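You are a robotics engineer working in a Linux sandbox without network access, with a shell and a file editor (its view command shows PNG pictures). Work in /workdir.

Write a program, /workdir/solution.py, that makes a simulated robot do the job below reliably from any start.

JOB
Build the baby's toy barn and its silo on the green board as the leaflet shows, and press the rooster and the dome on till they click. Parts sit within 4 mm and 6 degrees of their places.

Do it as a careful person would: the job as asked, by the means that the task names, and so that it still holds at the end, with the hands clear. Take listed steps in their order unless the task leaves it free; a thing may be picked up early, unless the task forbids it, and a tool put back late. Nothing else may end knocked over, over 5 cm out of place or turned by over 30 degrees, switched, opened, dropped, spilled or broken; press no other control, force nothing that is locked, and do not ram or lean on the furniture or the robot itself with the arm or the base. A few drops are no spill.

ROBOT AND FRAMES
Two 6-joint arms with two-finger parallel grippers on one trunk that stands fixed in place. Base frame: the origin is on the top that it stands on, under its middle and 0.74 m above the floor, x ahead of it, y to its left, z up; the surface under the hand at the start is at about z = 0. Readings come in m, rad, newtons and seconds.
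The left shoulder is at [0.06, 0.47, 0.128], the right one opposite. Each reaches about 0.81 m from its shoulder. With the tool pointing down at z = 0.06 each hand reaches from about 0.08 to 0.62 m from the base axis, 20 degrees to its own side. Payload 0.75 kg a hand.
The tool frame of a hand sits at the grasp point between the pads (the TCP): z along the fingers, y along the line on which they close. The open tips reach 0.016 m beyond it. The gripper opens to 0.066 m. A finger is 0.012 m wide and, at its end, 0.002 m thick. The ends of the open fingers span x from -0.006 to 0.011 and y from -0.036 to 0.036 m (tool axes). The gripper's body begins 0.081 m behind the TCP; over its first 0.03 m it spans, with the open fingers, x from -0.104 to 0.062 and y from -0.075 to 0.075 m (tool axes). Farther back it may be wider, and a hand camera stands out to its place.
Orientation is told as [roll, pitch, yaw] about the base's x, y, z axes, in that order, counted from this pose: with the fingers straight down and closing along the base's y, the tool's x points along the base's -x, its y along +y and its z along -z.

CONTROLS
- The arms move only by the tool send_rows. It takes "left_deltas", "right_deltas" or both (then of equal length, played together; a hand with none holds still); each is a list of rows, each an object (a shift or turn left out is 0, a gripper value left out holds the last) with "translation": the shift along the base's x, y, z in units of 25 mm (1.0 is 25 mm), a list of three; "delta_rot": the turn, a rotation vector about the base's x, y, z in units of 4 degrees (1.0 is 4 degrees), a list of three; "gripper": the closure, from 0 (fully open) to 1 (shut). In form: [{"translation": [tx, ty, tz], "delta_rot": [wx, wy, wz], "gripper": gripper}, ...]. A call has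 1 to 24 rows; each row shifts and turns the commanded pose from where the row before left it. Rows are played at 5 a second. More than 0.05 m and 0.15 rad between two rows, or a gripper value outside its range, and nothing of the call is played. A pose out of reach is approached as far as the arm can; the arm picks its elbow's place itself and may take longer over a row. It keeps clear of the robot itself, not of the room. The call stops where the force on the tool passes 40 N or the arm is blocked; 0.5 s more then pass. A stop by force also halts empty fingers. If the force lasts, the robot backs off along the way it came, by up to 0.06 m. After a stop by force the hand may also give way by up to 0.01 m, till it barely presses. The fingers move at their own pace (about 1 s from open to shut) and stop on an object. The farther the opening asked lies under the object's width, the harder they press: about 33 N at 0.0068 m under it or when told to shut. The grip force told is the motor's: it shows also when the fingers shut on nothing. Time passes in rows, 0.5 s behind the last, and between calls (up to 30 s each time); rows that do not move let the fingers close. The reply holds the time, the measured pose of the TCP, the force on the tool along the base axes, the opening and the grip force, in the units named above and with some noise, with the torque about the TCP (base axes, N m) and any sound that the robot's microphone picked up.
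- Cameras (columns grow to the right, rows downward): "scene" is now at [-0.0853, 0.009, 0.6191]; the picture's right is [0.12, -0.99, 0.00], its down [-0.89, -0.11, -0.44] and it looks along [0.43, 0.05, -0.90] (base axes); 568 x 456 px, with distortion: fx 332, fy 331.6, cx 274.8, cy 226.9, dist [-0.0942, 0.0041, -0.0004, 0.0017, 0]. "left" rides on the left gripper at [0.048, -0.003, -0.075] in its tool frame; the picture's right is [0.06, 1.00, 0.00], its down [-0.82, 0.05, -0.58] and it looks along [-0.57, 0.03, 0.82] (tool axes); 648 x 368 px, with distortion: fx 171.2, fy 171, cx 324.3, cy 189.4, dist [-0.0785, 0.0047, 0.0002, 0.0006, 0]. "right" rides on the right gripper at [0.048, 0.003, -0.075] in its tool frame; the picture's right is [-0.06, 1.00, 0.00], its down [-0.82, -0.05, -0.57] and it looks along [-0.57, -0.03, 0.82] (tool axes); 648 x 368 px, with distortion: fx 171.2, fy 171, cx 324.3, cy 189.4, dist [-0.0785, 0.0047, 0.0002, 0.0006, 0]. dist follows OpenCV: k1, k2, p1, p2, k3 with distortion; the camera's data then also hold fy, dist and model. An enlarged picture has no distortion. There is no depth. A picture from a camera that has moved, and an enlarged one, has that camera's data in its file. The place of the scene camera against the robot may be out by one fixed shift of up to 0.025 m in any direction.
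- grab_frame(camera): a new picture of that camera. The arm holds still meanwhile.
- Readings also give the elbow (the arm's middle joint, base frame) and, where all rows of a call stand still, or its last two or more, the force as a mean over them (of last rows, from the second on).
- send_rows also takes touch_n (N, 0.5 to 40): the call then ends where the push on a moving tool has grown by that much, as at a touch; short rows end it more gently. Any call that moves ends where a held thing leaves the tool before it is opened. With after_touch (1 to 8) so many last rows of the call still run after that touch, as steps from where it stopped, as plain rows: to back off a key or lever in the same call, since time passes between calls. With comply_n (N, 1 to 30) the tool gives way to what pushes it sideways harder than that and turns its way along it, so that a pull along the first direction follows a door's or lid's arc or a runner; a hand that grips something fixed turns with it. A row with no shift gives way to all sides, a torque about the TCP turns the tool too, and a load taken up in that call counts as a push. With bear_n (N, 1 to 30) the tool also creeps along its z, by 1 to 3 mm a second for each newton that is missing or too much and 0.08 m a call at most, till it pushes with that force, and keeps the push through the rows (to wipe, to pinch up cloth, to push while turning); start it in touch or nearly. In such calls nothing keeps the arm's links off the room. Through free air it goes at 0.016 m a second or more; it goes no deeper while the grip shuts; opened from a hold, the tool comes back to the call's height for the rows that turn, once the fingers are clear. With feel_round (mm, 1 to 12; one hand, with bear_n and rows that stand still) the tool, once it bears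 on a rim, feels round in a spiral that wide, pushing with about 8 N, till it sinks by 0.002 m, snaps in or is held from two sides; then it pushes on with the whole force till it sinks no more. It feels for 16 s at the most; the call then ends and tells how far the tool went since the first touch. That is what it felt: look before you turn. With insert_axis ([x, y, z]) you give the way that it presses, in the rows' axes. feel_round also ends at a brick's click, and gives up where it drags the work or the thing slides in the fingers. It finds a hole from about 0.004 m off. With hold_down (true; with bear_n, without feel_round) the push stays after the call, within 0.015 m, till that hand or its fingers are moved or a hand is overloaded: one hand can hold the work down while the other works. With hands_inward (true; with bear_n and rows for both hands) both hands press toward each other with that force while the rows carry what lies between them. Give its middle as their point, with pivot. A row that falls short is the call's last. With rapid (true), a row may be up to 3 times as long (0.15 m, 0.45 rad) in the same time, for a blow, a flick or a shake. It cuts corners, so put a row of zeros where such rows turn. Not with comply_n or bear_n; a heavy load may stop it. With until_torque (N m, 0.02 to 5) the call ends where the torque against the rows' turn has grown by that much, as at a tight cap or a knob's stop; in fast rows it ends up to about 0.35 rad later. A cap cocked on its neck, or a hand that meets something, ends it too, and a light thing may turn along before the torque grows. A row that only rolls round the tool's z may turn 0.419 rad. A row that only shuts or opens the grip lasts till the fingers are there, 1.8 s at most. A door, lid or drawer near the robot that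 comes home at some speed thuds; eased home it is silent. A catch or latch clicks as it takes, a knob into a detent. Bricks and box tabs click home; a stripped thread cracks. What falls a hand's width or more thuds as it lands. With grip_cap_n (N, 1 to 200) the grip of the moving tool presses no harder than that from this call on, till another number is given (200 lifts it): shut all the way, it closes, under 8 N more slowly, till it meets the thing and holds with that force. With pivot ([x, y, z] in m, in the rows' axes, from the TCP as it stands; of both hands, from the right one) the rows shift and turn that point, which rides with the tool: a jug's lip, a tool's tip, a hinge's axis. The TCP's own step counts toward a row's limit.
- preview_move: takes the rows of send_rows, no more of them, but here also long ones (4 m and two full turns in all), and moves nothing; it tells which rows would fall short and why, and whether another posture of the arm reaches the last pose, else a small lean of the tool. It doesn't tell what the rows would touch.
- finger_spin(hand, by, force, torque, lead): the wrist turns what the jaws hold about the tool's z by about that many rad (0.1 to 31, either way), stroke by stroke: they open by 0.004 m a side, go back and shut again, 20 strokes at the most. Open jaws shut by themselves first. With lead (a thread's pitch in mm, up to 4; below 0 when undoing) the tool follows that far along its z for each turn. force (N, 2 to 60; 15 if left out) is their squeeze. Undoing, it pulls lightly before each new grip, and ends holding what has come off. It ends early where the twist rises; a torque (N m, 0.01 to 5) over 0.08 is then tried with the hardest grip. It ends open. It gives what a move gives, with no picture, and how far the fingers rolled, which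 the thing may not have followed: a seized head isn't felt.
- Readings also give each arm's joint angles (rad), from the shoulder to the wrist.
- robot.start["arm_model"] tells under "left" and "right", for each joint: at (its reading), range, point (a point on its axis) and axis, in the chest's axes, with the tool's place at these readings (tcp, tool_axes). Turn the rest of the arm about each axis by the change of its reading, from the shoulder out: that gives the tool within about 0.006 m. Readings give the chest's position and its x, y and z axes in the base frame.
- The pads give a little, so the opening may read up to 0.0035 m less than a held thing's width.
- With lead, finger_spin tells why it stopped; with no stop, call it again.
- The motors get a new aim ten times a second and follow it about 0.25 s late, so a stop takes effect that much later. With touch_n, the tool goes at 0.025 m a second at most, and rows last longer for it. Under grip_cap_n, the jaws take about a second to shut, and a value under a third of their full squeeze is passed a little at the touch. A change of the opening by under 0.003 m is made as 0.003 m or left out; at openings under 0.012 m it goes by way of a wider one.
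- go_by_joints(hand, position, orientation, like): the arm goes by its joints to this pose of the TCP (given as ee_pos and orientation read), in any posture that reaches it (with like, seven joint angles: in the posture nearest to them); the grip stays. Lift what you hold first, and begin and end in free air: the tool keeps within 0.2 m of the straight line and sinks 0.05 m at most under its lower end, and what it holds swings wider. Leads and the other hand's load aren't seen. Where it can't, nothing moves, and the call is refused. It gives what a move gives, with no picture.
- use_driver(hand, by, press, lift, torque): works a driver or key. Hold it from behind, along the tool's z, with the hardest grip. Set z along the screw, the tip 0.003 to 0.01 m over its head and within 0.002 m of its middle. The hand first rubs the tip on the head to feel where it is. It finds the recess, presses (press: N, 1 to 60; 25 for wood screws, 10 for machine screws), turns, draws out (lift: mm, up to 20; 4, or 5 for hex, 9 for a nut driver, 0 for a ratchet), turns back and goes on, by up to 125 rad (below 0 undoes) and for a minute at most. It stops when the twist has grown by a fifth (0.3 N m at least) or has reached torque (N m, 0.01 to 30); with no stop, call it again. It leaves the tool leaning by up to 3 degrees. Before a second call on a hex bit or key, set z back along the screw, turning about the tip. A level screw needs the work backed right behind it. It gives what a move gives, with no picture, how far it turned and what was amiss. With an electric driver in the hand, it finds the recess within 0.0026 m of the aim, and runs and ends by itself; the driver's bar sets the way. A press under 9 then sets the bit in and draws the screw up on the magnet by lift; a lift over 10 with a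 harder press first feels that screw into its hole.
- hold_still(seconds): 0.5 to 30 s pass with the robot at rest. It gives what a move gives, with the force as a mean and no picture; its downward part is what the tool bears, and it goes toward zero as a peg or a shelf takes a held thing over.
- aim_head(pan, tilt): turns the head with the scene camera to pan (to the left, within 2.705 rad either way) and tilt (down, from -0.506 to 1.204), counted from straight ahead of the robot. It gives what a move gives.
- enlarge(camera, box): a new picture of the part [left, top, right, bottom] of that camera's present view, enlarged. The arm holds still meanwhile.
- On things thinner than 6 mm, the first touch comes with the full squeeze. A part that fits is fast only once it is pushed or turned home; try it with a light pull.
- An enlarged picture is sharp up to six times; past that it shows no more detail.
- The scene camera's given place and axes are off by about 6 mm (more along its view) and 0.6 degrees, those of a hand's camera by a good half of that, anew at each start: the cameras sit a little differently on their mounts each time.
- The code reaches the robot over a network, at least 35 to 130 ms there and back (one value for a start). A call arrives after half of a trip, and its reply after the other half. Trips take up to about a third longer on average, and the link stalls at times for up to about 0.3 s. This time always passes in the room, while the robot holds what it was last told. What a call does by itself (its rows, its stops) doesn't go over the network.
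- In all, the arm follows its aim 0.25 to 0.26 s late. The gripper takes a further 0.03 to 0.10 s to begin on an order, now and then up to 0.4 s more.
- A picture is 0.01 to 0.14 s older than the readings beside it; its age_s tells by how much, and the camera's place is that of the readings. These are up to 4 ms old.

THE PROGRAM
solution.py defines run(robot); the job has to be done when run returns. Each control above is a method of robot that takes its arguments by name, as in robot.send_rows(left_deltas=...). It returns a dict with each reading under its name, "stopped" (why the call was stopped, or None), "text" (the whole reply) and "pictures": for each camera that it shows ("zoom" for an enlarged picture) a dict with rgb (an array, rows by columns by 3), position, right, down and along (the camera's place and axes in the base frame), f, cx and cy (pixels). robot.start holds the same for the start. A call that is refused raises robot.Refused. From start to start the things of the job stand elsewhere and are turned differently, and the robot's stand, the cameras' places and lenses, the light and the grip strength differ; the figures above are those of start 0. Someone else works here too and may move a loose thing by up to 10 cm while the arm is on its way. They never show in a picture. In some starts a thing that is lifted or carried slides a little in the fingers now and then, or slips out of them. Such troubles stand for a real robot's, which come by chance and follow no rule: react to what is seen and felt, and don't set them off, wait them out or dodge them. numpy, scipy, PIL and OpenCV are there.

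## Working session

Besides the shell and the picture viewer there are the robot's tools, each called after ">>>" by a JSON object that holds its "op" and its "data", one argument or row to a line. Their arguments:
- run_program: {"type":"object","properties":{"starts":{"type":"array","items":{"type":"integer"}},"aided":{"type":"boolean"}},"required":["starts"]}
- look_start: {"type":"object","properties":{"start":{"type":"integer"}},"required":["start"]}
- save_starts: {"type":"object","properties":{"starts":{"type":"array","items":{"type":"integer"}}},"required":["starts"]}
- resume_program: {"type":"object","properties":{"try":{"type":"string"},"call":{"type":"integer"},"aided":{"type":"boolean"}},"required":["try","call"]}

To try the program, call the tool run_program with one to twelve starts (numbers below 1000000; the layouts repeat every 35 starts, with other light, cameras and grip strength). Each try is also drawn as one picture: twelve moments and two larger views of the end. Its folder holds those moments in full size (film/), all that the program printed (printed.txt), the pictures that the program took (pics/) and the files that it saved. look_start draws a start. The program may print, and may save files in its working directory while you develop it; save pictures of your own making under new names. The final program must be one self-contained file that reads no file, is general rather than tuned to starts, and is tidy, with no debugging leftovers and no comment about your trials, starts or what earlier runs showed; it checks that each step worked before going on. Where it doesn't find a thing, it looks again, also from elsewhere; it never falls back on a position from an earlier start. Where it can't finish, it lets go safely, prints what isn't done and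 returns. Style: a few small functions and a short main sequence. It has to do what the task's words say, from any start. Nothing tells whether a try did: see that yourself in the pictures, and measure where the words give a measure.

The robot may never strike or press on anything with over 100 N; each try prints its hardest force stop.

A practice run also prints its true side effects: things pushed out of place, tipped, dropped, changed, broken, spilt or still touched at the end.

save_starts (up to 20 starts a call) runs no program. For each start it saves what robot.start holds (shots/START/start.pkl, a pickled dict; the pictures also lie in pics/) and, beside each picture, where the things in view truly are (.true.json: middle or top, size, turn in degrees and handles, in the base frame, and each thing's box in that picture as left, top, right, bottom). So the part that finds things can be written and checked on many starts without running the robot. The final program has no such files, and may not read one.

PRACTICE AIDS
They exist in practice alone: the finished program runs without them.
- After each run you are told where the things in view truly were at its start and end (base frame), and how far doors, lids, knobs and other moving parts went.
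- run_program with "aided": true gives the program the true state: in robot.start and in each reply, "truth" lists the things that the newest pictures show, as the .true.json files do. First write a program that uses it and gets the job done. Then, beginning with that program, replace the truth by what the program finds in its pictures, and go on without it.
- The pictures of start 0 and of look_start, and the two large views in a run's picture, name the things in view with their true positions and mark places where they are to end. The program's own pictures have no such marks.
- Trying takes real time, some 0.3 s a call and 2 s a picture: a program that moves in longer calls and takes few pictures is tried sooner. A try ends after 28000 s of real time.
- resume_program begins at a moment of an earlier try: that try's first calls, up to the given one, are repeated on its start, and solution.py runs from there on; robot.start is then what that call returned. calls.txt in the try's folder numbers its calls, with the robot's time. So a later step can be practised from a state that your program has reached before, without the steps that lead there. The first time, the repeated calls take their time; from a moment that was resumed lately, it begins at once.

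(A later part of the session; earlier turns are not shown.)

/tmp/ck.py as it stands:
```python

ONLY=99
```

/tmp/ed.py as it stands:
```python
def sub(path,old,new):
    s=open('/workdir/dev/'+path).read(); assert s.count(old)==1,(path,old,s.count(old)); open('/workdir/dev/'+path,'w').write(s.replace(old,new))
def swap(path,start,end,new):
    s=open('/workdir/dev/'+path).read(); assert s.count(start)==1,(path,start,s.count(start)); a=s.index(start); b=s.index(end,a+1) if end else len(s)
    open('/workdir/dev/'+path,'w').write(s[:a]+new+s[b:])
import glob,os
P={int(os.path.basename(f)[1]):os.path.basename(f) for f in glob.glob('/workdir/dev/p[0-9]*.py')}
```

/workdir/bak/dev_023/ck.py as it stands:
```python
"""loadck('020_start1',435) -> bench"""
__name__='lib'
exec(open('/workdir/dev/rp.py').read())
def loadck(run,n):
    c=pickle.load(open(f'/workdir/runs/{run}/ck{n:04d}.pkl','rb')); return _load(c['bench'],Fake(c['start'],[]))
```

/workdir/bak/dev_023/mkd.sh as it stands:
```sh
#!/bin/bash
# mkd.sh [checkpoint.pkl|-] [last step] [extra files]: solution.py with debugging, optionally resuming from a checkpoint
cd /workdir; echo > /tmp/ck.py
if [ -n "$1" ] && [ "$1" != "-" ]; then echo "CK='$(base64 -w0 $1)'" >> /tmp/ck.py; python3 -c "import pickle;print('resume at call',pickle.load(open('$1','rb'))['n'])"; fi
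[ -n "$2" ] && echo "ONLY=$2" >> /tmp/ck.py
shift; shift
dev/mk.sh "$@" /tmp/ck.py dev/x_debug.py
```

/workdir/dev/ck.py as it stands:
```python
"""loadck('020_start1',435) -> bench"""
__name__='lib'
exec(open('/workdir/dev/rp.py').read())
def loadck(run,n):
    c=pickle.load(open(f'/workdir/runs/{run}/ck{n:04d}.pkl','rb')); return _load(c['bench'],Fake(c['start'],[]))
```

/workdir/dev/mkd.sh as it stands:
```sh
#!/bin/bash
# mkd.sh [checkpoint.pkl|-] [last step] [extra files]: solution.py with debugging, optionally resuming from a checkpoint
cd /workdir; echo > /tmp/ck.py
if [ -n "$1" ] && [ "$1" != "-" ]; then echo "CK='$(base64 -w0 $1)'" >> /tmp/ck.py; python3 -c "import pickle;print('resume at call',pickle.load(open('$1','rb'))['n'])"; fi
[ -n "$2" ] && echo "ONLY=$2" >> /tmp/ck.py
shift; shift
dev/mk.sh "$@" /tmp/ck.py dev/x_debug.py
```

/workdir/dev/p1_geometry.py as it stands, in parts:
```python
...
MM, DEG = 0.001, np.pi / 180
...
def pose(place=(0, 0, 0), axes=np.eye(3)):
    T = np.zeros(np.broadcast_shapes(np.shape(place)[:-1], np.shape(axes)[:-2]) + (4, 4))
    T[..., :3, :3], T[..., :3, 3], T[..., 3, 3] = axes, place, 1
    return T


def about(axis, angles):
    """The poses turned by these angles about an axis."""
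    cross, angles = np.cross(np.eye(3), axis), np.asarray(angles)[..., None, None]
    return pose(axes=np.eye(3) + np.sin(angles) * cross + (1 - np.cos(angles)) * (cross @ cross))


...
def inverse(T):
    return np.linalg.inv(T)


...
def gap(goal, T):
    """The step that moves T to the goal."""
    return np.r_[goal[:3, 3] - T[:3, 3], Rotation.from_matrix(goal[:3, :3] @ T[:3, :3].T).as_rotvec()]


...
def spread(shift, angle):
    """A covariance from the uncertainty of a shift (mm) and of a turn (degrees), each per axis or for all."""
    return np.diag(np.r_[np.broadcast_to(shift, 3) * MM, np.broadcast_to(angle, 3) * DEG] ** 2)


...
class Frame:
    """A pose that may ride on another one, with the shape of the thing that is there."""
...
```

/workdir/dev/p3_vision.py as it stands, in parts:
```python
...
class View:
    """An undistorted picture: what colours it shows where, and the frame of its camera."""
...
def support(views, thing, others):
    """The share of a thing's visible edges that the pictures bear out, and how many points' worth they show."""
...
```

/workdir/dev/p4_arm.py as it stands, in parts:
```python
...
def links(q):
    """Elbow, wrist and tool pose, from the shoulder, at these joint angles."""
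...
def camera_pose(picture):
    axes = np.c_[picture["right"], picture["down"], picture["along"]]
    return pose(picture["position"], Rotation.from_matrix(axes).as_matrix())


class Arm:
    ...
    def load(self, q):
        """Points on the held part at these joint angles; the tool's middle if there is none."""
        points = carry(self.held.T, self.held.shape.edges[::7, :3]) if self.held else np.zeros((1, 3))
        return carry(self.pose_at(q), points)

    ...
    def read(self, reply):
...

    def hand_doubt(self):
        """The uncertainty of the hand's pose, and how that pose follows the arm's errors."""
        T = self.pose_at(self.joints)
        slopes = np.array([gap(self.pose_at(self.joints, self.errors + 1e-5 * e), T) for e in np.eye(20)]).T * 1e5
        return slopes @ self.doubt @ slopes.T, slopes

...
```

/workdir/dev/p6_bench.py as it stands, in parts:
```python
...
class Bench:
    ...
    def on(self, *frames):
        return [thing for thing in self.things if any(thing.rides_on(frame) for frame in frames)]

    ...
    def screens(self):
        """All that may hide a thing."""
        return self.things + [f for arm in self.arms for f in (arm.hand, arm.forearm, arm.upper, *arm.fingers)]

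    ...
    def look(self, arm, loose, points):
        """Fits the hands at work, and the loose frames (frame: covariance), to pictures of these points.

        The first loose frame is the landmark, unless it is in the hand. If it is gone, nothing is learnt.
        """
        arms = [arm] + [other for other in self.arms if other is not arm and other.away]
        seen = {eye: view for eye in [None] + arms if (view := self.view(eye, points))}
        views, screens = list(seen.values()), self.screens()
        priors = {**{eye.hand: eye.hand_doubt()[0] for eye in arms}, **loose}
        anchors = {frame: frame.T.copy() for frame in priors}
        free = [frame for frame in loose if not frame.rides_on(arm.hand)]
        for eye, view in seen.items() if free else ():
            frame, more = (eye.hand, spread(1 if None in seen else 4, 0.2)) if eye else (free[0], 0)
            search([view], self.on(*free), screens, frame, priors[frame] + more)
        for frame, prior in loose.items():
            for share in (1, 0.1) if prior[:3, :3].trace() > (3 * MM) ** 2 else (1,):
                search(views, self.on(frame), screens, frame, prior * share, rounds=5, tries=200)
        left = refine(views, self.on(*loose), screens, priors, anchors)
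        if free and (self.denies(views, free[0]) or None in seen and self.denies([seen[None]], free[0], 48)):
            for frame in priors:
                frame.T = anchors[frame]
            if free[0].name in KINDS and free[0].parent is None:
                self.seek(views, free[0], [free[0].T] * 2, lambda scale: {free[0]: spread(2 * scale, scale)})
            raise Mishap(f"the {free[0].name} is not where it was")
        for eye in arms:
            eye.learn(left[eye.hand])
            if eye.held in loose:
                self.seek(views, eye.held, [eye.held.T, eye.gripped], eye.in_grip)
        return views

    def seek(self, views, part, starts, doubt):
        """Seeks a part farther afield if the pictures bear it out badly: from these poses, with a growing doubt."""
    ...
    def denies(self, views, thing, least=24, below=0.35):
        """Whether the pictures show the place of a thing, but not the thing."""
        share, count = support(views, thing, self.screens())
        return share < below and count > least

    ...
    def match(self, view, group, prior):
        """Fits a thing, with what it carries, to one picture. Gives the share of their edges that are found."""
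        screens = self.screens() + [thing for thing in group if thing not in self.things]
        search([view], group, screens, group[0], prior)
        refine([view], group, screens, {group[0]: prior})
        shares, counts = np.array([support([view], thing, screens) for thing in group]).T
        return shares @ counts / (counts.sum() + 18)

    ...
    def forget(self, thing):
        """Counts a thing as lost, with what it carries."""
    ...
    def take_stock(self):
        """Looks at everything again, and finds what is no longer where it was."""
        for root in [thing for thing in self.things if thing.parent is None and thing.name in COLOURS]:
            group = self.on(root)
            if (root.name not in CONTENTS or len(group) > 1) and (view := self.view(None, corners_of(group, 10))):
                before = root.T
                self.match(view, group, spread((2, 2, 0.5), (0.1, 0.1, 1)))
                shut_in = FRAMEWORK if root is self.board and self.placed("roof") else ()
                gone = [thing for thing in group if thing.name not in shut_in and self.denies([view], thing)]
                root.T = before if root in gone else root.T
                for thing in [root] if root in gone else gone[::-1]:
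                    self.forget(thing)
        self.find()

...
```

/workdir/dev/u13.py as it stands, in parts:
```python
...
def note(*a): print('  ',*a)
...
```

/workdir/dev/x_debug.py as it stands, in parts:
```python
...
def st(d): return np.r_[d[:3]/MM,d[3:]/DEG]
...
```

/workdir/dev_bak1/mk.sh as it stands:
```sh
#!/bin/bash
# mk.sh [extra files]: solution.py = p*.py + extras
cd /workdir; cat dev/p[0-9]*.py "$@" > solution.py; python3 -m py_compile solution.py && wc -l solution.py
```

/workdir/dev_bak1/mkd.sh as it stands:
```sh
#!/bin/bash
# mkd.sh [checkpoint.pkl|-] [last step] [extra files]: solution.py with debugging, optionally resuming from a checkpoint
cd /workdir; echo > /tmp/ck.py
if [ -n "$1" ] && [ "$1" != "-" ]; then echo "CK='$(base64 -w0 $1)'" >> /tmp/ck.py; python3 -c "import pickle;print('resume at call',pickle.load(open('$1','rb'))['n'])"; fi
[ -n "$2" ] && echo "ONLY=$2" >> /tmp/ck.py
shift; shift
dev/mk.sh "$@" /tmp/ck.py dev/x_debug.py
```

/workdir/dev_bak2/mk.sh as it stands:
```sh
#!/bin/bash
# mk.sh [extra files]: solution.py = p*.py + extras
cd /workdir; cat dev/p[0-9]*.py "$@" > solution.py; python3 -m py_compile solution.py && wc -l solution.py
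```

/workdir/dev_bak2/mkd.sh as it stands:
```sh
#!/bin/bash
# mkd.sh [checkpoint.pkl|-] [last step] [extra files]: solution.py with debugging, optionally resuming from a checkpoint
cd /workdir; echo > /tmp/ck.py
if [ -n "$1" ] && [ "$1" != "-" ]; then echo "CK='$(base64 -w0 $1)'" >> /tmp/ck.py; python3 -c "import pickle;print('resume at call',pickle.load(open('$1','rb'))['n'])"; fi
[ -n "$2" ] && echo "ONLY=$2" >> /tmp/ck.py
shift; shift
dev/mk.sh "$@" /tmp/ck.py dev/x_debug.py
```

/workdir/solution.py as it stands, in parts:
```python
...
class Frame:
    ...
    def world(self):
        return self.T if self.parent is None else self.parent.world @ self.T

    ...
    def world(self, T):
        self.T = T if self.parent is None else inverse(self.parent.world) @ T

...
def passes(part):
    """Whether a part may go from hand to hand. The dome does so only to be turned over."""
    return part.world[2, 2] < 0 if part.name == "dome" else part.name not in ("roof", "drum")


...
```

```bash
cd /workdir; ls runs/042_start170/pics | sort -n | tail -6; cat runs/042_start170/pics/994_zoom.json | head -c 600; cat > /tmp/fin.py <<'E'
exec(open('/workdir/dev/ck.py').read())
import json,re,sys
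from PIL import Image
np.set_printoptions(precision=1,suppress=True)
def pic(run,k):
    fs=sorted(glob.glob(f'/workdir/runs/{run}/pics/*_zoom.png'),key=lambda f:int(f.split('/')[-1].split('_')[0]))
    f=fs[k]; j=json.load(open(f[:-3]+'json')); j['rgb']=np.array(Image.open(f).convert('RGB')); return j
def final(run):
    n=max(int(re.findall(r'ck(\d+)',f)[0]) for f in glob.glob(f'/workdir/runs/{run}/ck*.pkl'))
    b=loadck(run,n)
    for a in b.arms: a.held=None; a.note(a.shoulder@links(a.home)[2])
    p=pic(run,-2); return b,View(p,Frame(b.level@camera_pose(p)))
if 'main' in sys.argv:
  for d in sorted(glob.glob('/workdir/runs/03[89]_*')+glob.glob('/workdir/runs/04[12]_*')):
    run=d.split('/')[-1]
    if 'Done' not in open(d+'/printed.txt').read(): continue
    b,v=final(run); g=b.on(b.board); b.match(v,g,spread((2, 2, 0.5), (0.1, 0.1, 1)))
    s=run
    for t in g:
        if t.name in('roof','rooster','drum','dome'):
            T=t.T; s+=' %s %.2f/%d'%(t.name,*support([v],t,b.screens()))
            b.seek([v],t,[t.T],lambda k:{t:spread(k,k/2)})
            if t.T is not T: s+='->%.2f %s'%(support([v],t,b.screens())[0],st(gap(t.T,T)))
            t.T=T
    print(s,flush=True)
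E
python3 /tmp/fin.py main
```

```text
1172_zoom.json
1172_zoom.png
1178_zoom.json
1178_zoom.png
1180_zoom.json
1180_zoom.png
{"position": [0.3714, -0.1221, 0.2626], "right": [-0.9728, 0.1867, 0.1373], "down": [0.212, 0.4784, 0.8522], "along": [0.0934, 0.8581, -0.5049], "f": 237.9, "cx": 349.0, "cy": 354.1, "age_s": 0.028}038_start124 roof 0.97/321 drum 0.71/77 drum 0.66/81 dome 0.97/58 rooster 0.73/162
038_start125 roof 0.94/338 drum 0.00/0 drum 0.69/25 dome 0.97/53 rooster 0.72/145
038_start126 drum 0.70/86 drum 0.69/91 dome 0.99/58 rooster 0.88/170 roof 0.74/314
038_start127 roof 0.82/339 drum 0.54/83 drum 0.58/87 dome 0.94/59 rooster 0.81/180
038_start128 roof 0.77/325 drum 0.75/86 drum 0.68/87->0.81 [ 0.2 -0.1 -0.3 -0.3 -0.4  0. ] dome 0.99/59 rooster 0.87/174
038_start129 roof 0.67/349->0.76 [ 0.7 -1.1  1.  -0.5 -0.2  0. ] drum 0.82/86 drum 0.81/87 dome 1.00/56 rooster 0.86/186
038_start130 roof 0.94/361 drum 0.00/0 dome 0.98/48 rooster 0.86/145 drum 0.71/20
038_start131 drum 0.74/96 drum 0.73/91 dome 0.96/58 rooster 0.86/180 roof 0.72/329
038_start132 roof 0.71/304 drum 0.73/91 drum 0.81/91 dome 1.00/59 rooster 0.88/149
038_start133 roof 0.82/320 drum 0.77/94 drum 0.75/93 dome 0.94/57 rooster 0.83/167
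038_start134 roof 0.82/303 drum 0.69/87 drum 0.62/86 dome 0.96/59 rooster 0.88/157
038_start135 roof 0.72/308 dome 0.99/58 rooster 0.88/166 drum 0.75/98 drum 0.62/95
039_start136 roof 0.80/388 dome 0.94/49 rooster 0.86/145 drum 0.00/0 drum 0.47/24->0.77 [ 5.6 -0.7 -5.2 -0.7 -2.4  2.9]
039_start137 roof 0.92/349 drum 0.66/75 drum 0.69/80 dome 0.98/54 rooster 0.74/174
039_start138 roof 0.88/345 drum 0.84/10 drum 0.77/32 dome 0.99/54 rooster 0.86/147
039_start139 roof 0.75/343 drum 0.63/73 drum 0.69/80 dome 0.97/59 rooster 0.81/160
039_start140 roof 0.93/336 drum 0.00/0 drum 0.52/23 dome 0.97/49 rooster 0.76/115
039_start141 roof 0.95/336 drum 0.71/93 drum 0.76/91 dome 0.98/58 rooster 0.61/155->0.70 [-0.  -0.2  1.1  0.1  0.6 -3. ]
039_start143 roof 0.63/349 drum 0.72/38 drum 0.55/64 dome 1.00/61 rooster 0.88/154
039_start144 roof 0.94/328 drum 0.00/0 drum 0.18/16 dome 0.96/49 rooster 0.80/116
039_start145 roof 0.68/328->0.82 [ 2.4 -3.6 -4.4 -0.5 -0.9  0.6] drum 0.69/59 drum 0.76/85 rooster 0.86/167 dome 1.00/59
039_start146 roof 0.95/356 drum 0.00/0 drum 0.70/19 dome 0.97/48 rooster 0.73/141
039_start147 roof 0.68/351 drum 0.89/96 drum 0.76/90 dome 1.00/58 rooster 0.81/185
041_start148 roof 0.71/303 drum 0.67/91 drum 0.74/84 dome 0.93/58 rooster 0.84/170
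041_start149 roof 0.80/343 drum 0.72/86 drum 0.68/85 dome 0.98/57 rooster 0.81/163
041_start150 roof 0.95/346 drum 0.54/87 drum 0.58/86 dome 0.98/57 rooster 0.76/156
041_start151 roof 0.65/348 drum 0.86/41 drum 0.68/69 dome 0.97/58 rooster 0.86/154
041_start152 roof 0.76/308 drum 0.67/89 drum 0.66/92 dome 0.99/58 rooster 0.89/165
041_start153 roof 0.89/351 drum 0.64/20 drum 0.00/0 rooster 0.83/142 dome 0.97/48
041_start155 roof 0.71/343 drum 0.57/87->0.70 [ 0.7  1.3  0.2  1.6 -1.1 -0.6] drum 0.68/88 dome 1.00/59 rooster 0.82/181
041_start156 roof 0.74/338 drum 0.62/44 drum 0.69/19 dome 1.00/58 rooster 0.89/154
041_start157 roof 0.85/384 drum 0.00/0 drum 0.76/17 dome 0.96/47 rooster 0.86/145
041_start158 roof 0.75/326 drum 0.80/91 drum 0.78/88 dome 1.00/58 rooster 0.85/169
041_start159 roof 0.93/342 drum 0.72/79 drum 0.69/80 dome 0.98/56 rooster 0.73/154
042_start160 roof 0.94/337 drum 0.00/0 drum 0.53/26 dome 0.94/52 rooster 0.71/148
042_start161 roof 0.73/314 drum 0.71/90 drum 0.67/89 dome 0.97/59 rooster 0.86/154
042_start162 roof 0.80/339 drum 0.69/83 drum 0.64/90 dome 0.97/60 rooster 0.82/180
042_start163 roof 0.78/324 drum 0.53/86 dome 0.97/57 rooster 0.90/158 drum 0.59/86
042_start164 roof 0.66/351->0.75 [ 0.9 -1.3  1.  -0.7 -0.3 -0.2] drum 0.76/87 drum 0.86/89 dome 1.00/58 rooster 0.85/185
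042_start165 roof 0.93/349 drum 0.00/0 dome 0.98/49 rooster 0.85/144 drum 0.58/21
042_start166 roof 0.68/328 drum 0.84/93 drum 0.72/94 dome 0.95/59 rooster 0.84/172
042_start167 roof 0.74/303 drum 0.69/90 drum 0.78/90 dome 0.98/58 rooster 0.87/149
042_start168 roof 0.82/320 drum 0.73/94 drum 0.60/95 dome 0.88/55 rooster 0.84/174
042_start169 roof 0.79/303 drum 0.73/90 drum 0.64/88 dome 0.98/58 rooster 0.88/147
042_start170 roof 0.76/308 drum 0.69/95 drum 0.81/97 rooster 0.89/171 dome 0.99/60
042_start171 roof 0.82/388 drum 0.52/24 dome 0.98/48 rooster 0.85/152 drum 0.00/0
```

```bash
cd /workdir; cat > /tmp/e.py <<'E'
exec(open('/tmp/ed.py').read())
sub(P[6],'''lambda scale: {free[0]: spread(2 * scale, scale)})
''','''lambda scale: {free[0]: spread(2 * scale, scale)})
                self.forget(free[0])
''')
sub(P[6],'''[eye.held.T, eye.gripped], eye.in_grip)''','''[eye.held.T, *eye.likely_grips()], eye.in_grip)''')
sub(P[4],'''    def hand_doubt(self):''','''    def likely_grips(self):
        """The held part's pose as it was gripped. The dome, which looks much the same then, may have swung round."""
        pads, swings = pose(np.array([2.5, 0, 11]) * MM), [0, 60, -60] if self.held.name == "dome" else [0]
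        return pads @ about(Y, np.array(swings) * DEG) @ inverse(pads) @ self.gripped

    def hand_doubt(self):''')
sub(P[6],'''                gone = [thing for thing in group if thing.name not in shut_in and self.denies([view], thing)]
''','''                gone = [thing for thing in group if thing.name not in shut_in
                        and (self.denies([view], thing) or self.denies([view], thing, 250, 0.5))]
''')
E
python3 /tmp/e.py; awk 'length>120 && !/note\(/' dev/p[0-9]*.py; grep -n "bench.forget\|self.forget" dev/p[0-9]*.py; dev/mkd.sh - 99; python3 dev/rp.py 042_start170 L155 L156
```

```text
dev/p6_bench.py:120:                self.forget(free[0])
dev/p6_bench.py:269:                    self.forget(thing)
dev/p7_job.py:47:            bench.forget(part)
dev/p7_job.py:143:        bench.forget(leg.part)
dev/p7_job.py:429:            bench.forget(arm.held)
2201 solution.py
L155 hand [ 0.2  0.4  0.8  0.2 -0.2  0. ] dome[ -8.5  -0.1  -5.9   0.  -63.3  -0.6]0.96/89
L156 hand [ 0.2  0.8 -0.7 -0.2  0.2 -0.1] dome[ -5.5  -0.4  -6.6   0.1 -67.5  -0.5]0.87/101
```

```bash
cd /workdir; dev/mkd.sh runs/042_start170/ck0720.pkl 99
```

```text
resume at call 720
2202 solution.py
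```

>>> {"op": "resume_program", "data": {
  "try": "042_start170",
  "call": 720,
  "aided": true
}}

```text
start 170: the program ran to its end; ended at 1103 s after 87 calls; force stops 0; side effects: none; picture: runs/043_start170/film.png
truly, at the start (base frame, m): barn board middle [0.362, 0.015, 0.065], turned 82.0 degrees; window wall middle [0.358, 0.27, 0.05], turned -92.0 degrees; end wall middle [0.308, 0.272, 0.05], turned -92.0 degrees; end wall middle [0.258, 0.274, 0.05], turned -92.0 degrees; door wall middle [0.208, 0.275, 0.05], turned -92.0 degrees; corner post middle [0.272, 0.478, 0.055], turned -116.0 degrees; corner post middle [0.322, 0.454, 0.055], turned -116.0 degrees; corner post middle [0.372, 0.429, 0.055], turned -116.0 degrees; corner post middle [0.423, 0.405, 0.055], turned -116.0 degrees; barn roof middle [0.528, -0.305, 0.049], turned 1.0 degrees; silo drum middle [0.091, -0.149, 0.024], turned -94.0 degrees; silo drum middle [0.285, -0.515, 0.024], turned 172.0 degrees; rooster vane middle [0.2, -0.245, 0.006], turned 80.0 degrees; silo dome middle [0.14, -0.36, 0.017], turned 15.0 degrees; slotted stand middle [0.283, 0.273, 0.011], turned -92.0 degrees; barn leaflet middle [0.632, 0.013, 0.133], turned -97.0 degrees
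truly, at the end (base frame, m): barn board middle [0.362, 0.015, 0.065], turned 82.0 degrees; window wall middle [0.309, -0.018, 0.064], turned -98.0 degrees; end wall middle [0.346, -0.094, 0.064], turned 172.0 degrees; end wall middle [0.366, 0.045, 0.064], turned 172.0 degrees; door wall middle [0.404, -0.032, 0.064], turned 82.0 degrees; corner post middle [0.298, -0.087, 0.058], turned 172.0 degrees; corner post middle [0.394, -0.101, 0.058], turned 172.0 degrees; corner post middle [0.414, 0.038, 0.058], turned -98.0 degrees; corner post middle [0.319, 0.052, 0.058], turned -8.0 degrees; barn roof middle [0.356, -0.025, 0.149], turned 82.0 degrees; silo drum middle [0.377, 0.114, 0.046], turned -113.0 degrees; silo drum middle [0.377, 0.114, 0.094], turned -71.0 degrees; rooster vane middle [0.356, -0.027, 0.214], turned 82.0 degrees; silo dome middle [0.377, 0.114, 0.135], turned 145.0 degrees; post holder middle [0.346, 0.442, 0.01], turned -116.0 degrees; slotted stand middle [0.284, 0.273, 0.011], turned -92.0 degrees
Mishap: there is no spot for the dome
Done: the barn and its silo stand, and the rooster and the dome have clicked.
```

```bash
cd /workdir; grep -vE 'travel|TEXT' runs/043_start170/log.txt | cut -c1-200 | head -50; grep -n "def foot_shape" -A12 dev/p2*.py
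```

```text
==== STEP 13 dome call 720 t0
LEG dome right cost 7.2 spot True axis [-0.3 -0.3 -0.9] [ 5.3  4.5 18. ]
L001 c724 t1007 r hand[-1.4 -1.2 1.2 -0.2 0.2 -0.1] dome[0.6 -1.1 -1.8 -0.1 -0.1 0.3]1.00/44,1.00/54
L002 c727 t1009 r hand[-0.1 0.2 0.6 0.  0. -0. ] dome[-0.1 0. -0.1 -0. -0.  0. ]0.97/35,1.00/53
     settle 0 y0.8
L003 c732 t1016 r hand[0.4 0. -0.2 -0.  0.1 0. ] dome[-8.2 -0.  -6.3 -0.2 -64.5 -0.6]0.95/33,0.98/53
Mishap: there is no spot for the dome
==== RECOVER call 732 t1016
==== STEP 13 dome call 740 t1026
L004 c742 t1026 r hand[-0.3 0.3 0.  0. -0.1 0.1] dome[-0.2 0.  0.2 0. -0.5 -0.1]0.86/20,0.94/53
HANDOVER direct inf pass 4.2
L005 c745 t1032 r hand[1.1 0.3 0.5 -0.1 -0. -0.1] dome[0.  0.1 -0.4 -0. -1.4 -0.1]0.94/46,0.96/54
L006 c749 t1036 l hand[-1.2 -0.1 -0.8 0.1 0.2 -0. ] obs[-0.1 0.6 1.1 0.1 -0.1 0. ] dome[0.1 0.1 -0.  0.  0.3 -0.2]0.94/46,1.00/52,0.96/54
L007 c753 t1038 l hand[0.1 -0.3 -0.5 -0. -0.  0. ] obs[0.  0.4 0.4 0.1 -0.1 0. ] dome[-0.1 0.1 -0. -0. -0. -0.1]0.98/37,1.00/50,0.94/42
     settle 0 y-1.2
L008 c760 t1050 l hand[0.3 -0.9 -1.8 0.3 -0.1 0. ] dome[-1.8 -0.  0.3 -0.1 -2.7 -0. ]1.00/35,0.91/58
L009 c765 t1060 l hand[0.7 -0.  2.6 -0.4 0.1 0. ] obs[-0.1 -1. -1.7 -0.2 0.1 0.4] board[0.  0. -0.1 0.  0.  0. ]0.91/218,0.93/92,0.75/46 dome[0.1 0. -0.2 -0.1 0.5 0. ]0.92/37,0.89/59,0.96/44
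   miss 1 [-1.3 -1.4 28.3 -0.3 -0.7  0. ]
     settle 1 x-2.5 y0.5
L010 c770 t1065 l hand[-0.3 0.4 0.2 0. -0.  0. ] obs[0.5 1.  0.6 0. -0.2 0.1] board[-0.1 -0.1 -0. -0.  0.  0. ]1.00/13,0.97/86,0.00/0 dome[-0.1 -0.  0.2 -0.1 -0.2 0. ]0.98/38,0.88/59,1.00/28
   at [ 0.6  0.4  4.7  0.   0.4 -0.1] F [-2.5  2.8 -2.7]
   miss 1 [ 0.6  0.4  0.7  0.1 -0.1 -0.1]
L011 c774 t1067 l hand[0.  0. -0.5 0.1 0.1 -0. ] obs[0.2 0.3 0.2 0. -0.1 0.1] board[0. 0. -0. 0. 0. -0.]1.00/13,0.94/85,0.00/0 dome[0.  0.1 -0.1 -0. -0.1 0. ]1.00/37,0.86/59,1.00/22
   sunk [-0.8 -0.1 -2.   0.2 -0.1 -0.1] F [-4.8  3.1  6.9]
   miss 1 [-0.9 -0.1 -6.   0.4 -0.6 -0.1]
     settle 1 x-2.7 z0.7
L012 c779 t1071 l hand[-0.3 0.1 -0.1 -0.  0.  0. ] obs[0.1 0.3 -0.1 0. -0.1 0. ] board[-0.1 -0.  0.  0.  0. -0. ]1.00/13,0.89/85,0.00/0 dome[0.  0. -0. -0.  0.1 0. ]1.00/37,0.87/59,1.00/26
   at [ 0.1  0.2  5.   0.3 -0.5 -0.2] F [-4.1  2.6 -3.1]
   miss 1 [-0.   0.2  1.   0.4 -1.  -0.2]
L013 c783 t1074 l hand[0.1 -0.1 -0.1 0.  0. -0.1] obs[0.1 0.2 -0.  0. -0.  0. ] board[-0. 0. 0. 0. 0. 0.]1.00/13,0.96/86,0.00/0 dome[0.1 -0. -0.2 0.  0.1 0. ]0.98/37,0.86/59,1.00/20
   sunk [-0.5 -0.6 -2.7  0.3 -1.5 -0.2] F [-4.8  5.3  3.8]
   lower [-0.5 -0.6  9.3  0.3 -1.5 -0.2] F [-4.8  5.3  3.8]
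L014 c787 t1077 l hand[0.2 0.3 0.2 0. -0.1 -0.1] obs[0.2 0.1 0.  0. -0.1 0. ] board[0.1 0.2 0. -0.  0. -0.1]0.94/15,0.94/82,1.00/3 dome[-0.1 0.  0.1 -0. -0.1 0. ]0.98/38,0.90/59,1.00/21
   lower [-0.4 -0.5  9.6 -0.5  0.9  0.3] F [ 3.1 -2.3  6.1]
     settle 0 z-1.0
L015 c791 t1080 l hand[-0.1 -0.  0.2 0.1 0.  0. ] obs[0.  0.1 -0.1 -0. -0.1 0. ] board[-0.1 -0. -0. -0.  0. -0. ]1.00/15,0.95/83,1.00/3 dome[0.2 -0. -0.6 0.  1.1 -0. ]1.00/38,0.90/55,1.00/14
   lower [-0.3 -0.5  0.8 -1.1 -0.2  0.1] F [-1.9  3.7  7.8]
   push 3 [ 0.   0.  -0.1  0.   0.  -0. ] F [-3.7  3.1  7.9]
  SOUND c793 heard: snap
   push 6 [ 0.2 -0.1 -0.9  0.  -0.1 -0. ] F [-4.2  5.7 11. ]
L016 c799 t1088 l hand[0.2 -0.3 0.  0.2 0.  0. ] obs[0.2 0.4 -0.6 -0.  0.  0. ] board[-0. -0.1 0. -0.  0. -0. ]1.00/13,0.95/92,0.00/0 dome[0.4 -0.5 0.1 -0.1 -0. -0. ]1.00/59,0.98/55,1.00/36
PLACED dome [-0.  -0.7  0.1 -0.1  0.1 -0. ]
==== RECOVER call 799 t1088
Done: the barn and its silo stand, and the rooster and the dome have clicked.
155:def foot_shape():
156-    """The room round an arm's foot that the robot keeps its hands out of, from the shoulder."""
157-    shape = Shape()
158-    shape.block(np.vstack([ring(107, z, 20) for z in (-128, -42)]) + (7, 0, 0))
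159-    shape.block(np.vstack([ring(48, z) for z in (-128, 28)]))
160-    return shape
161-
162-
163-SHAPES = {"leaflet": leaflet_shape(), "carton": carton_shape(), "holder": holder_shape(), "stand": stand_shape(),
164-          "board": board_shape(), "post": post_shape(), "window wall": wall_shape(64.3, (-25.85, 25.85)),
165-          "end wall": wall_shape(42.3, (0,)), "door wall": wall_shape(64.3, ()), "roof": roof_shape(),
166-          "rooster": rooster_shape(), "drum": drum_shape(), "dome": dome_shape()}
```

```bash
cd /workdir; cat > /tmp/e.py <<'E'
exec(open('/tmp/ed.py').read())
sub(P[5],'''The dome does so only to be turned over."""
    return part.world[2, 2] < 0 if part.name == "dome" else part.name not in ("roof", "drum")''','''The dome does so only to be set upright."""
    return part.world[2, 2] < 0.6 if part.name == "dome" else part.name not in ("roof", "drum")''')
E
python3 /tmp/e.py; cat dev/mk.sh; dev/mk.sh; python3 -m pyflakes solution.py 2>&1 | head; awk 'length>120' solution.py; grep -nE 'note\(|open\(|pickle|truth|print\(' solution.py; sed -n 1,370p solution.py
```

```text
#!/bin/bash
# mk.sh [extra files]: solution.py = p*.py + extras; without extras the note(...) lines are left out
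cd /workdir
if [ $# -eq 0 ]; then cat dev/p[0-9]*.py | grep -v '^ *note(' > solution.py; else cat dev/p[0-9]*.py "$@" > solution.py; fi
python3 -m py_compile solution.py && wc -l solution.py
2077 solution.py
python3.13: No module named pyflakes
771:    def note(self, told):
782:        self.note(moved(self.told, self.skew))
787:        self.note(moved(self.told, self.skew))
830:            print(f"The {self.name} arm's command is only estimated:", reason)
2011:            print("Mishap:", mishap)
2065:        print("The hands could not be cleared:", reason)
2073:        print("Done: the barn and its silo stand, and the rooster and the dome have clicked.")
2075:        print("Stopped:", reason)
2077:        print("Not done:", ", ".join(step[0] for step in (undone(bench) if bench.board else STEPS)))
"""Builds the toy barn and its silo on the green board, in the leaflet's order.

Every part has an edge model. The models are fitted to the pictures of the head and hand
cameras, which gives the true poses of hands, parts and places; the arms are steered by those.
"""
import itertools
from collections import namedtuple
from operator import attrgetter

import cv2
import numpy as np
from scipy.linalg import block_diag
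from scipy.spatial import ConvexHull
from scipy.spatial.transform import Rotation

MM, DEG = 0.001, np.pi / 180
X, Y, Z = np.eye(3)
RANDOM = np.random.default_rng(0)


# ---------------------------------------------------------------- poses

def unit(v):
    return v / np.maximum(np.linalg.norm(v, axis=-1, keepdims=True), 1e-12)


def pose(place=(0, 0, 0), axes=np.eye(3)):
    T = np.zeros(np.broadcast_shapes(np.shape(place)[:-1], np.shape(axes)[:-2]) + (4, 4))
    T[..., :3, :3], T[..., :3, 3], T[..., 3, 3] = axes, place, 1
    return T


def about(axis, angles):
    """The poses turned by these angles about an axis."""
    cross, angles = np.cross(np.eye(3), axis), np.asarray(angles)[..., None, None]
    return pose(axes=np.eye(3) + np.sin(angles) * cross + (1 - np.cos(angles)) * (cross @ cross))


def turn(rotvec):
    return pose(axes=Rotation.from_rotvec(rotvec).as_matrix())


def inverse(T):
    return np.linalg.inv(T)


def carry(T, points):
    return points @ T[..., :3, :3].swapaxes(-1, -2) + (T[:3, 3] if T.ndim == 2 else T[..., None, :3, 3])


def moved(T, step):
    """T shifted by step[:3] and turned about its own origin by step[3:]."""
    return pose(T[:3, 3] + step[:3], turn(step[3:])[:3, :3] @ T[:3, :3])


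def gap(goal, T):
    """The step that moves T to the goal."""
    return np.r_[goal[:3, 3] - T[:3, 3], Rotation.from_matrix(goal[:3, :3] @ T[:3, :3].T).as_rotvec()]


def raised(T, height):
    return pose(np.multiply.outer(height, Z)) @ T


def best_of(choices):
    """Of several choices, each of which begins with its score, the one that scores highest."""
    return max(choices, key=lambda choice: choice[0])


def heading(T):
    return np.arctan2(T[1, 0], T[0, 0])


def spread(shift, angle):
    """A covariance from the uncertainty of a shift (mm) and of a turn (degrees), each per axis or for all."""
    return np.diag(np.r_[np.broadcast_to(shift, 3) * MM, np.broadcast_to(angle, 3) * DEG] ** 2)


def play(frame, pivot, shift, angle):
    """The covariance of a frame that may shift and turn this much in the axes of a pivot, and about it."""
    axes = pivot[:3, :3]
    lever = np.block([[axes, np.cross(axes.T, frame.place - pivot[:3, 3]).T], [np.zeros((3, 3)), axes]])
    return lever @ spread(shift, angle) @ lever.T


# ---------------------------------------------------------------- shapes (drawn in mm, kept in m)

GREEN, RED, WHITE, GREY, BLUE, SLATE, YELLOW, GOLD, WOOD, BLACK = range(10)


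def box(low, high):
    return np.array(list(itertools.product(*zip(low, high))), float)


def ring(radius, z, count=12):
    angles = np.arange(count) * 2 * np.pi / count
    return np.c_[radius * np.cos(angles), radius * np.sin(angles), np.full(count, z)]


class Shape:
    """Points along a thing's edges, each with its two faces' normals, and convex blocks that fill the thing."""

    def __init__(self, spacing=3.0):
        self.spacing = spacing
        self.edges = np.zeros((0, 13))      # point, two normals, two colours, rounding, is it sharp
        self.blocks = []                    # the planes of each block
        self.corners = []                   # the corners of each block

    def add(self, points, first, second, colour, beyond=None, rounding=0.0, sharp=True):
        facts = [colour, colour if beyond is None else beyond, rounding * MM, sharp]
        columns = [points * MM, unit(np.array(first, float)), unit(np.array(second, float)), facts]
        rows = np.hstack([np.broadcast_to(c, (len(points), np.shape(c)[-1])) for c in columns])
        self.edges = np.vstack([self.edges, rows])

    def edge(self, a, b, first, second, colour, spacing=None, **more):
        count = max(2, round(np.linalg.norm(b - a) / (spacing or self.spacing)))
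        self.add(a + np.outer((np.arange(count) + 0.5) / count, b - a), first, second, colour, **more)

    def block(self, corners):
        corners = np.array(corners, float) * MM
        hull = ConvexHull(corners)
        self.blocks.append(np.unique(hull.equations.round(6), axis=0))
        self.corners.append(corners[hull.vertices])

    def prism(self, outline, low, high, colour, axes=np.eye(3), **more):
        """The edges of an anticlockwise outline drawn out from low to high along the last of the axes."""
        outline = np.array(outline, float)
        sides = np.roll(outline, -1, 0) - outline
        normals = unit(np.c_[sides[:, 1], -sides[:, 0]]) @ axes[:2]
        bottom, top = (outline @ axes[:2] + level * axes[2] for level in (low, high))
        for i in range(len(outline)):
            j = (i + 1) % len(outline)
            self.edge(bottom[i], bottom[j], -axes[2], normals[i], colour, **more)
            self.edge(top[i], top[j], axes[2], normals[i], colour, **more)
            if sides[i, 0] * sides[j, 1] > sides[i, 1] * sides[j, 0]:
                self.edge(bottom[j], top[j], normals[i], normals[j], colour, **more)

    def cuboid(self, low, high, colour, **more):
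        (a, b, c), (d, e, f) = low, high
        self.prism([(a, b), (d, b), (d, e), (a, e)], c, f, colour, **more)
        self.block(box(low, high))

    def lathe(self, profile, colour, centre=(0, 0, 0), count=60):
        """A turned shape; the profile lists (radius, height) upward along the outside."""
        profile = np.array(profile, float)
        sides = np.diff(profile, axis=0)
        normals = unit(np.c_[sides[:, 1], -sides[:, 0]])
        half = turn(np.pi / count * Z)[:3, :3]
        for i, normal in enumerate(normals):
            steps = max(1, round(np.linalg.norm(sides[i]) / min(self.spacing, 2)))
            faces = ring(*normal, count)
            for k in range(steps if abs(normal[0]) > 0.01 else 0):
                radius, z = profile[i] + sides[i] * (k + 0.5) / steps
                self.add(ring(radius, z, count) + centre, faces @ half, faces @ half.T, colour, sharp=False)
            if i:
                many = int(np.clip(2 * np.pi * profile[i, 0] / self.spacing, 20, count))
                self.add(ring(*profile[i], many) + centre, ring(*normals[i - 1], many), ring(*normal, many),
                         colour, sharp=normals[i - 1] @ normal < 0.5)

    def paint(self, outline, normal, colour, beyond):
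        """The border of a patch of colour; it runs anticlockwise about the face's normal."""
        outline = np.array(outline, float)
        for a, b in zip(outline, np.roll(outline, -1, 0)):
            out = 0.02 * unit(np.cross(b - a, normal))
            self.edge(a, b, normal - out, normal + out, colour, beyond=beyond)


class Frame:
    """A pose that may ride on another one, with the shape of the thing that is there."""

    haunts = ()     # the frames at which the thing may well turn up if it is lost
    missed = ()     # the places at which it was thought to be, and then was not seen

    def __init__(self, T, parent=None, shape=None, name=""):
        self.T, self.parent, self.shape, self.name = T, parent, shape, name

    @property
    def world(self):
        return self.T if self.parent is None else self.parent.world @ self.T

    @world.setter
    def world(self, T):
        self.T = T if self.parent is None else inverse(self.parent.world) @ T

    @property
    def place(self):
        return self.world[:3, 3]

    def attach(self, parent):
        world, self.parent = self.world, parent
        self.world = world

    @property
    def corners(self):
        return carry(self.world, np.vstack(self.shape.corners))

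    @property
    def root(self):
        return self if self.parent is None else self.parent.root

    def rides_on(self, other):
        return self is other or (self.parent is not None and self.parent.rides_on(other))


# ---------------------------------------------------------------- the toy

ACROSS_Y, ACROSS_X = np.array([X, Z, -Y]), np.array([Y, Z, X])
SOCKETS = [(-110, 48), (-110, -48), (30, 48), (30, -48)]
PEG, PEG_TOP = np.array([100, 0, 0]) * MM, 130 * MM
BASES, BASE_TOP = ("board", "stand", "holder"), 22 * MM     # the flat things that others stand in, and their height


def board_shape():
    shape = Shape(5)
    shape.prism([(-145, -80), (145, -80), (145, 80), (-145, 80)], 2.6, 22, GREEN)
    shape.block(box((-145, -80, 0), (145, 80, 20)))
    for (x, y), (out, along) in itertools.product(SOCKETS, ((X, Y), (Y, X), (-X, Y), (-Y, X))):
        middle = np.array([x, y, 20.6]) + 10.5 * out
        shape.edge(middle - 10.5 * along, middle + 10.5 * along, Z - out, -out, GREEN, spacing=1.5)
    shape.spacing = 2
    shape.lathe([(5, 22), (5, 129), (4, 130), (0, 130)], WOOD, PEG / MM, 24)
    shape.block(np.vstack([ring(5, 22), ring(5, 130)]) + PEG / MM)
    return shape


def post_shape():
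    shape, outline = Shape(3), []
    for quarter in range(4):
        spin = turn(quarter * 90 * DEG * Z)
        outline += [spin[:2, :2] @ p for p in [(5.2, -3.55), (5.2, 3.55), (10, 3.55), (10, 10), (3.55, 10)]]
        shape.block(carry(spin, box((3.55, 3.55, 0), (10, 10, 99))))
    shape.block(box((-5.2, -5.2, 0), (5.2, 5.2, 99)))
    shape.prism(outline, 0, 99, WHITE, rounding=1.0)
    return shape


def holder_shape():
    shape = Shape(5)
    shape.cuboid((-35, -110, 0), (35, 110, 19), WOOD)
    return shape


def wall_shape(half, windows):
    shape = Shape(3)
    shape.prism([(-half, 0), (half, 0), (half, 84), (-half, 84)], -3, 3, RED, ACROSS_Y, rounding=0.8)
    if windows:
        shape.block(box((-half, -3, 0), (half, 3, 84)))
        frames = [(x - 13, x + 13, 35.6, 64.1) for x in windows]
    else:
        doorway = (abs(shape.edges[:, 0]) < 31 * MM) & (shape.edges[:, 2] < MM)
        shape.edges = shape.edges[~doorway]
        for low, high in (((-half, -3, 0), (-25, 3, 84)), ((25, -3, 0), (half, 3, 84)), ((-25, -3, 58), (25, 3, 84))):
            shape.block(box(low, high))
        frames = [(-31.2, 31.2, 0, 64.2)]
    for a, b, low, high in frames:
        outline = np.array([(a, -3.3, low), (b, -3.3, low), (b, -3.3, high), (a, -3.3, high)])
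        shape.paint(outline, -Y, WHITE, RED)
        shape.paint(outline * (-1, -1, 1), Y, WHITE, RED)
    shape.edges = shape.edges[(shape.edges[:, 9] == RED) | (shape.edges[:, 2] > MM / 2)]
    return shape


def stand_shape():
    shape = Shape(6)
    shape.cuboid((-70, -97, 0), (70, 97, 8), WOOD)
    for slot, side in itertools.product((-75, -25, 25, 75), (-12, 4)):
        shape.cuboid((-70, slot + side, 8), (70, slot + side + 8, 22), WOOD)
    return shape


def roof_shape():
    shape = Shape(4)
    gable = [(-64.7, 0), (64.7, 0), (64.7, 6), (42, 42), (0, 60), (-42, 42), (-64.7, 6)]
    shape.prism(gable, -87, 87, GREY, ACROSS_X)
    shape.block([(x, y, z) for x in (-87, 87) for y, z in gable])
    shape.edges[shape.edges[:, 2] < MM / 10, 9:11] = WHITE
    shape.spacing = 2
    shape.cuboid((-15, -15, 50), (15, 15, 86), WHITE, rounding=1.0)
    shape.spacing = 1
    shape.lathe([(2.8, 86), (2.8, 96.4), (2.2, 97), (0, 97)], WOOD, count=24)
    shape.block(np.vstack([ring(2.8, 86, 6), ring(2.8, 97, 6)]))
    return shape


def rooster_shape():
    shape = Shape(1.5)
    body = [(-5.8, 17.2), (5.3, 17.2), (13, 23), (14.4, 30.3), (14.5, 44), (11.3, 46.8), (8, 44), (5.9, 34),
            (-7.3, 33.5), (-11, 44), (-18, 46.7), (-23.5, 42), (-23.7, 33.4)]
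    shape.prism(body, -2.5, 2.5, GOLD, ACROSS_Y, rounding=0.3)
    for piece in ((0, 1, 2, 3, 7, 8), (3, 4, 5, 6, 7), (0, 8, 9, 10, 11, 12)):
        shape.block([(body[i][0], y, body[i][1]) for i in piece for y in (-2.5, 2.5)])
    shape.prism([(14.4, 45.4), (15.2, 49.6), (11.4, 51.5), (6.6, 49.8), (8.4, 45.4)], -2, 2, RED, ACROSS_Y)
    shape.lathe([(9 - 1e-3, 0), (9, 0), (9, 12), (4, 18.5)], GOLD, count=40)
    shape.block(np.vstack([ring(9, 0), ring(9, 12), ring(4, 18.5)]))
    return shape


def drum_shape():
    shape = Shape(3)
    shape.lathe([(0, 0), (23.8, 0), (25, 1.2), (25, 46.8), (23.8, 48), (6.6, 48), (5.4, 45)], SLATE)
    for stripe, side in itertools.product((12, 36), (1, -1)):
        shape.add(ring(25.2, stripe + side, 30), ring(1, -0.02 * side, 30), ring(1, 0.02 * side, 30), WHITE, BLUE)
    shape.block(np.vstack([ring(25, 0.5, 16), ring(25, 43, 16), ring(22, 47.5, 16)]))
    return shape


def dome_shape():
    shape, angles = Shape(3), np.linspace(0, np.pi / 2, 16)
    profile = [(0, 0), (26, 0)] + list(zip(26 * np.cos(angles), 13 + 21 * np.sin(angles)))
    shape.lathe(profile, WHITE, count=90)
    shape.block(np.vstack([ring(*profile[i]) for i in (1, 2, 6, 10, 14)]))
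    return shape


def finger_shape(side):
    """One finger in the tool's axes, with its pad at y = 0."""
    shape, mirror = Shape(1.5), np.array([1, side, 1])
    front, back = np.array([7.8, 0, 16]), np.array([-2.1, 0, 16])
    ridge, spine = np.array([2.04, 4.32, -10]), np.array([-3.54, 1, -10])
    for a, b, first, second in ((front, back, Z, -Y),
                                (front + 2 * Y, front + 2 * Y + 2 * ridge, np.cross(ridge, Y), np.cross(X, ridge)),
                                (back, back + 3 * spine, np.cross(Y, spine), np.cross(spine, X))):
        shape.edge(a * mirror, b * mirror, first * mirror, second * mirror, BLACK)
    tip = [front, back, front + 2 * Y, back + 2 * Y]
    shape.block(np.array(tip + [(22, 5, -45), (22, 29, -45), (-24, 5, -45), (-24, 20, -45)]) * mirror)
    shape.block(box((-26, 5, -81), (30, 42, -40)) * mirror)
    return shape


def leaflet_shape():
    shape = Shape(10)
    slope = np.array([X, [0, 0.454, 0.891], [0, -0.891, 0.454]])
    shape.prism([(-210, 0), (210, 0), (210, 297), (-210, 297)], -1, 0, WHITE, slope)
    shape.block([(x, y, z) for x in (-210, 210) for y, z in ((0, 0), (135, 265), (193, 0))])
    return shape


def carton_shape():
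    """The box of animals, with a margin. It is known by the red band along its foot."""
    shape, outline = Shape(), np.array([(-100, 0, 0), (100, 0, 0), (100, 0, 36), (-100, 0, 36)])
    for a, b in zip(outline, np.roll(outline, -1, 0)):
        out = unit(np.cross(b - a, -Y))
        shape.edge(a, b, -Y, Y + 0.02 * out, RED, spacing=np.linalg.norm(b - a) / 20)
    shape.block(box((-110, 0, 0), (110, 100, 145)))
    return shape


def fixtures_shape():
    """The wall behind the table and the camera mast, in the base frame."""
    shape = Shape()
    shape.block(box((780, -900, 0), (900, 900, 900)))
    shape.block(np.vstack([box((-40, -35, 0), (35, 35, 0)), box((-170, -40, 700), (-50, 40, 700))]))
    shape.block(np.vstack([ring(60, 0, 8), ring(50, 30, 8)]))
    return shape


def foot_shape():
    """The room round an arm's foot that the robot keeps its hands out of, from the shoulder."""
    shape = Shape()
    shape.block(np.vstack([ring(107, z, 20) for z in (-128, -42)]) + (7, 0, 0))
    shape.block(np.vstack([ring(48, z) for z in (-128, 28)]))
    return shape


SHAPES = {"leaflet": leaflet_shape(), "carton": carton_shape(), "holder": holder_shape(), "stand": stand_shape(),
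          "board": board_shape(), "post": post_shape(), "window wall": wall_shape(64.3, (-25.85, 25.85)),
          "end wall": wall_shape(42.3, (0,)), "door wall": wall_shape(64.3, ()), "roof": roof_shape(),
          "rooster": rooster_shape(), "drum": drum_shape(), "dome": dome_shape()}
```

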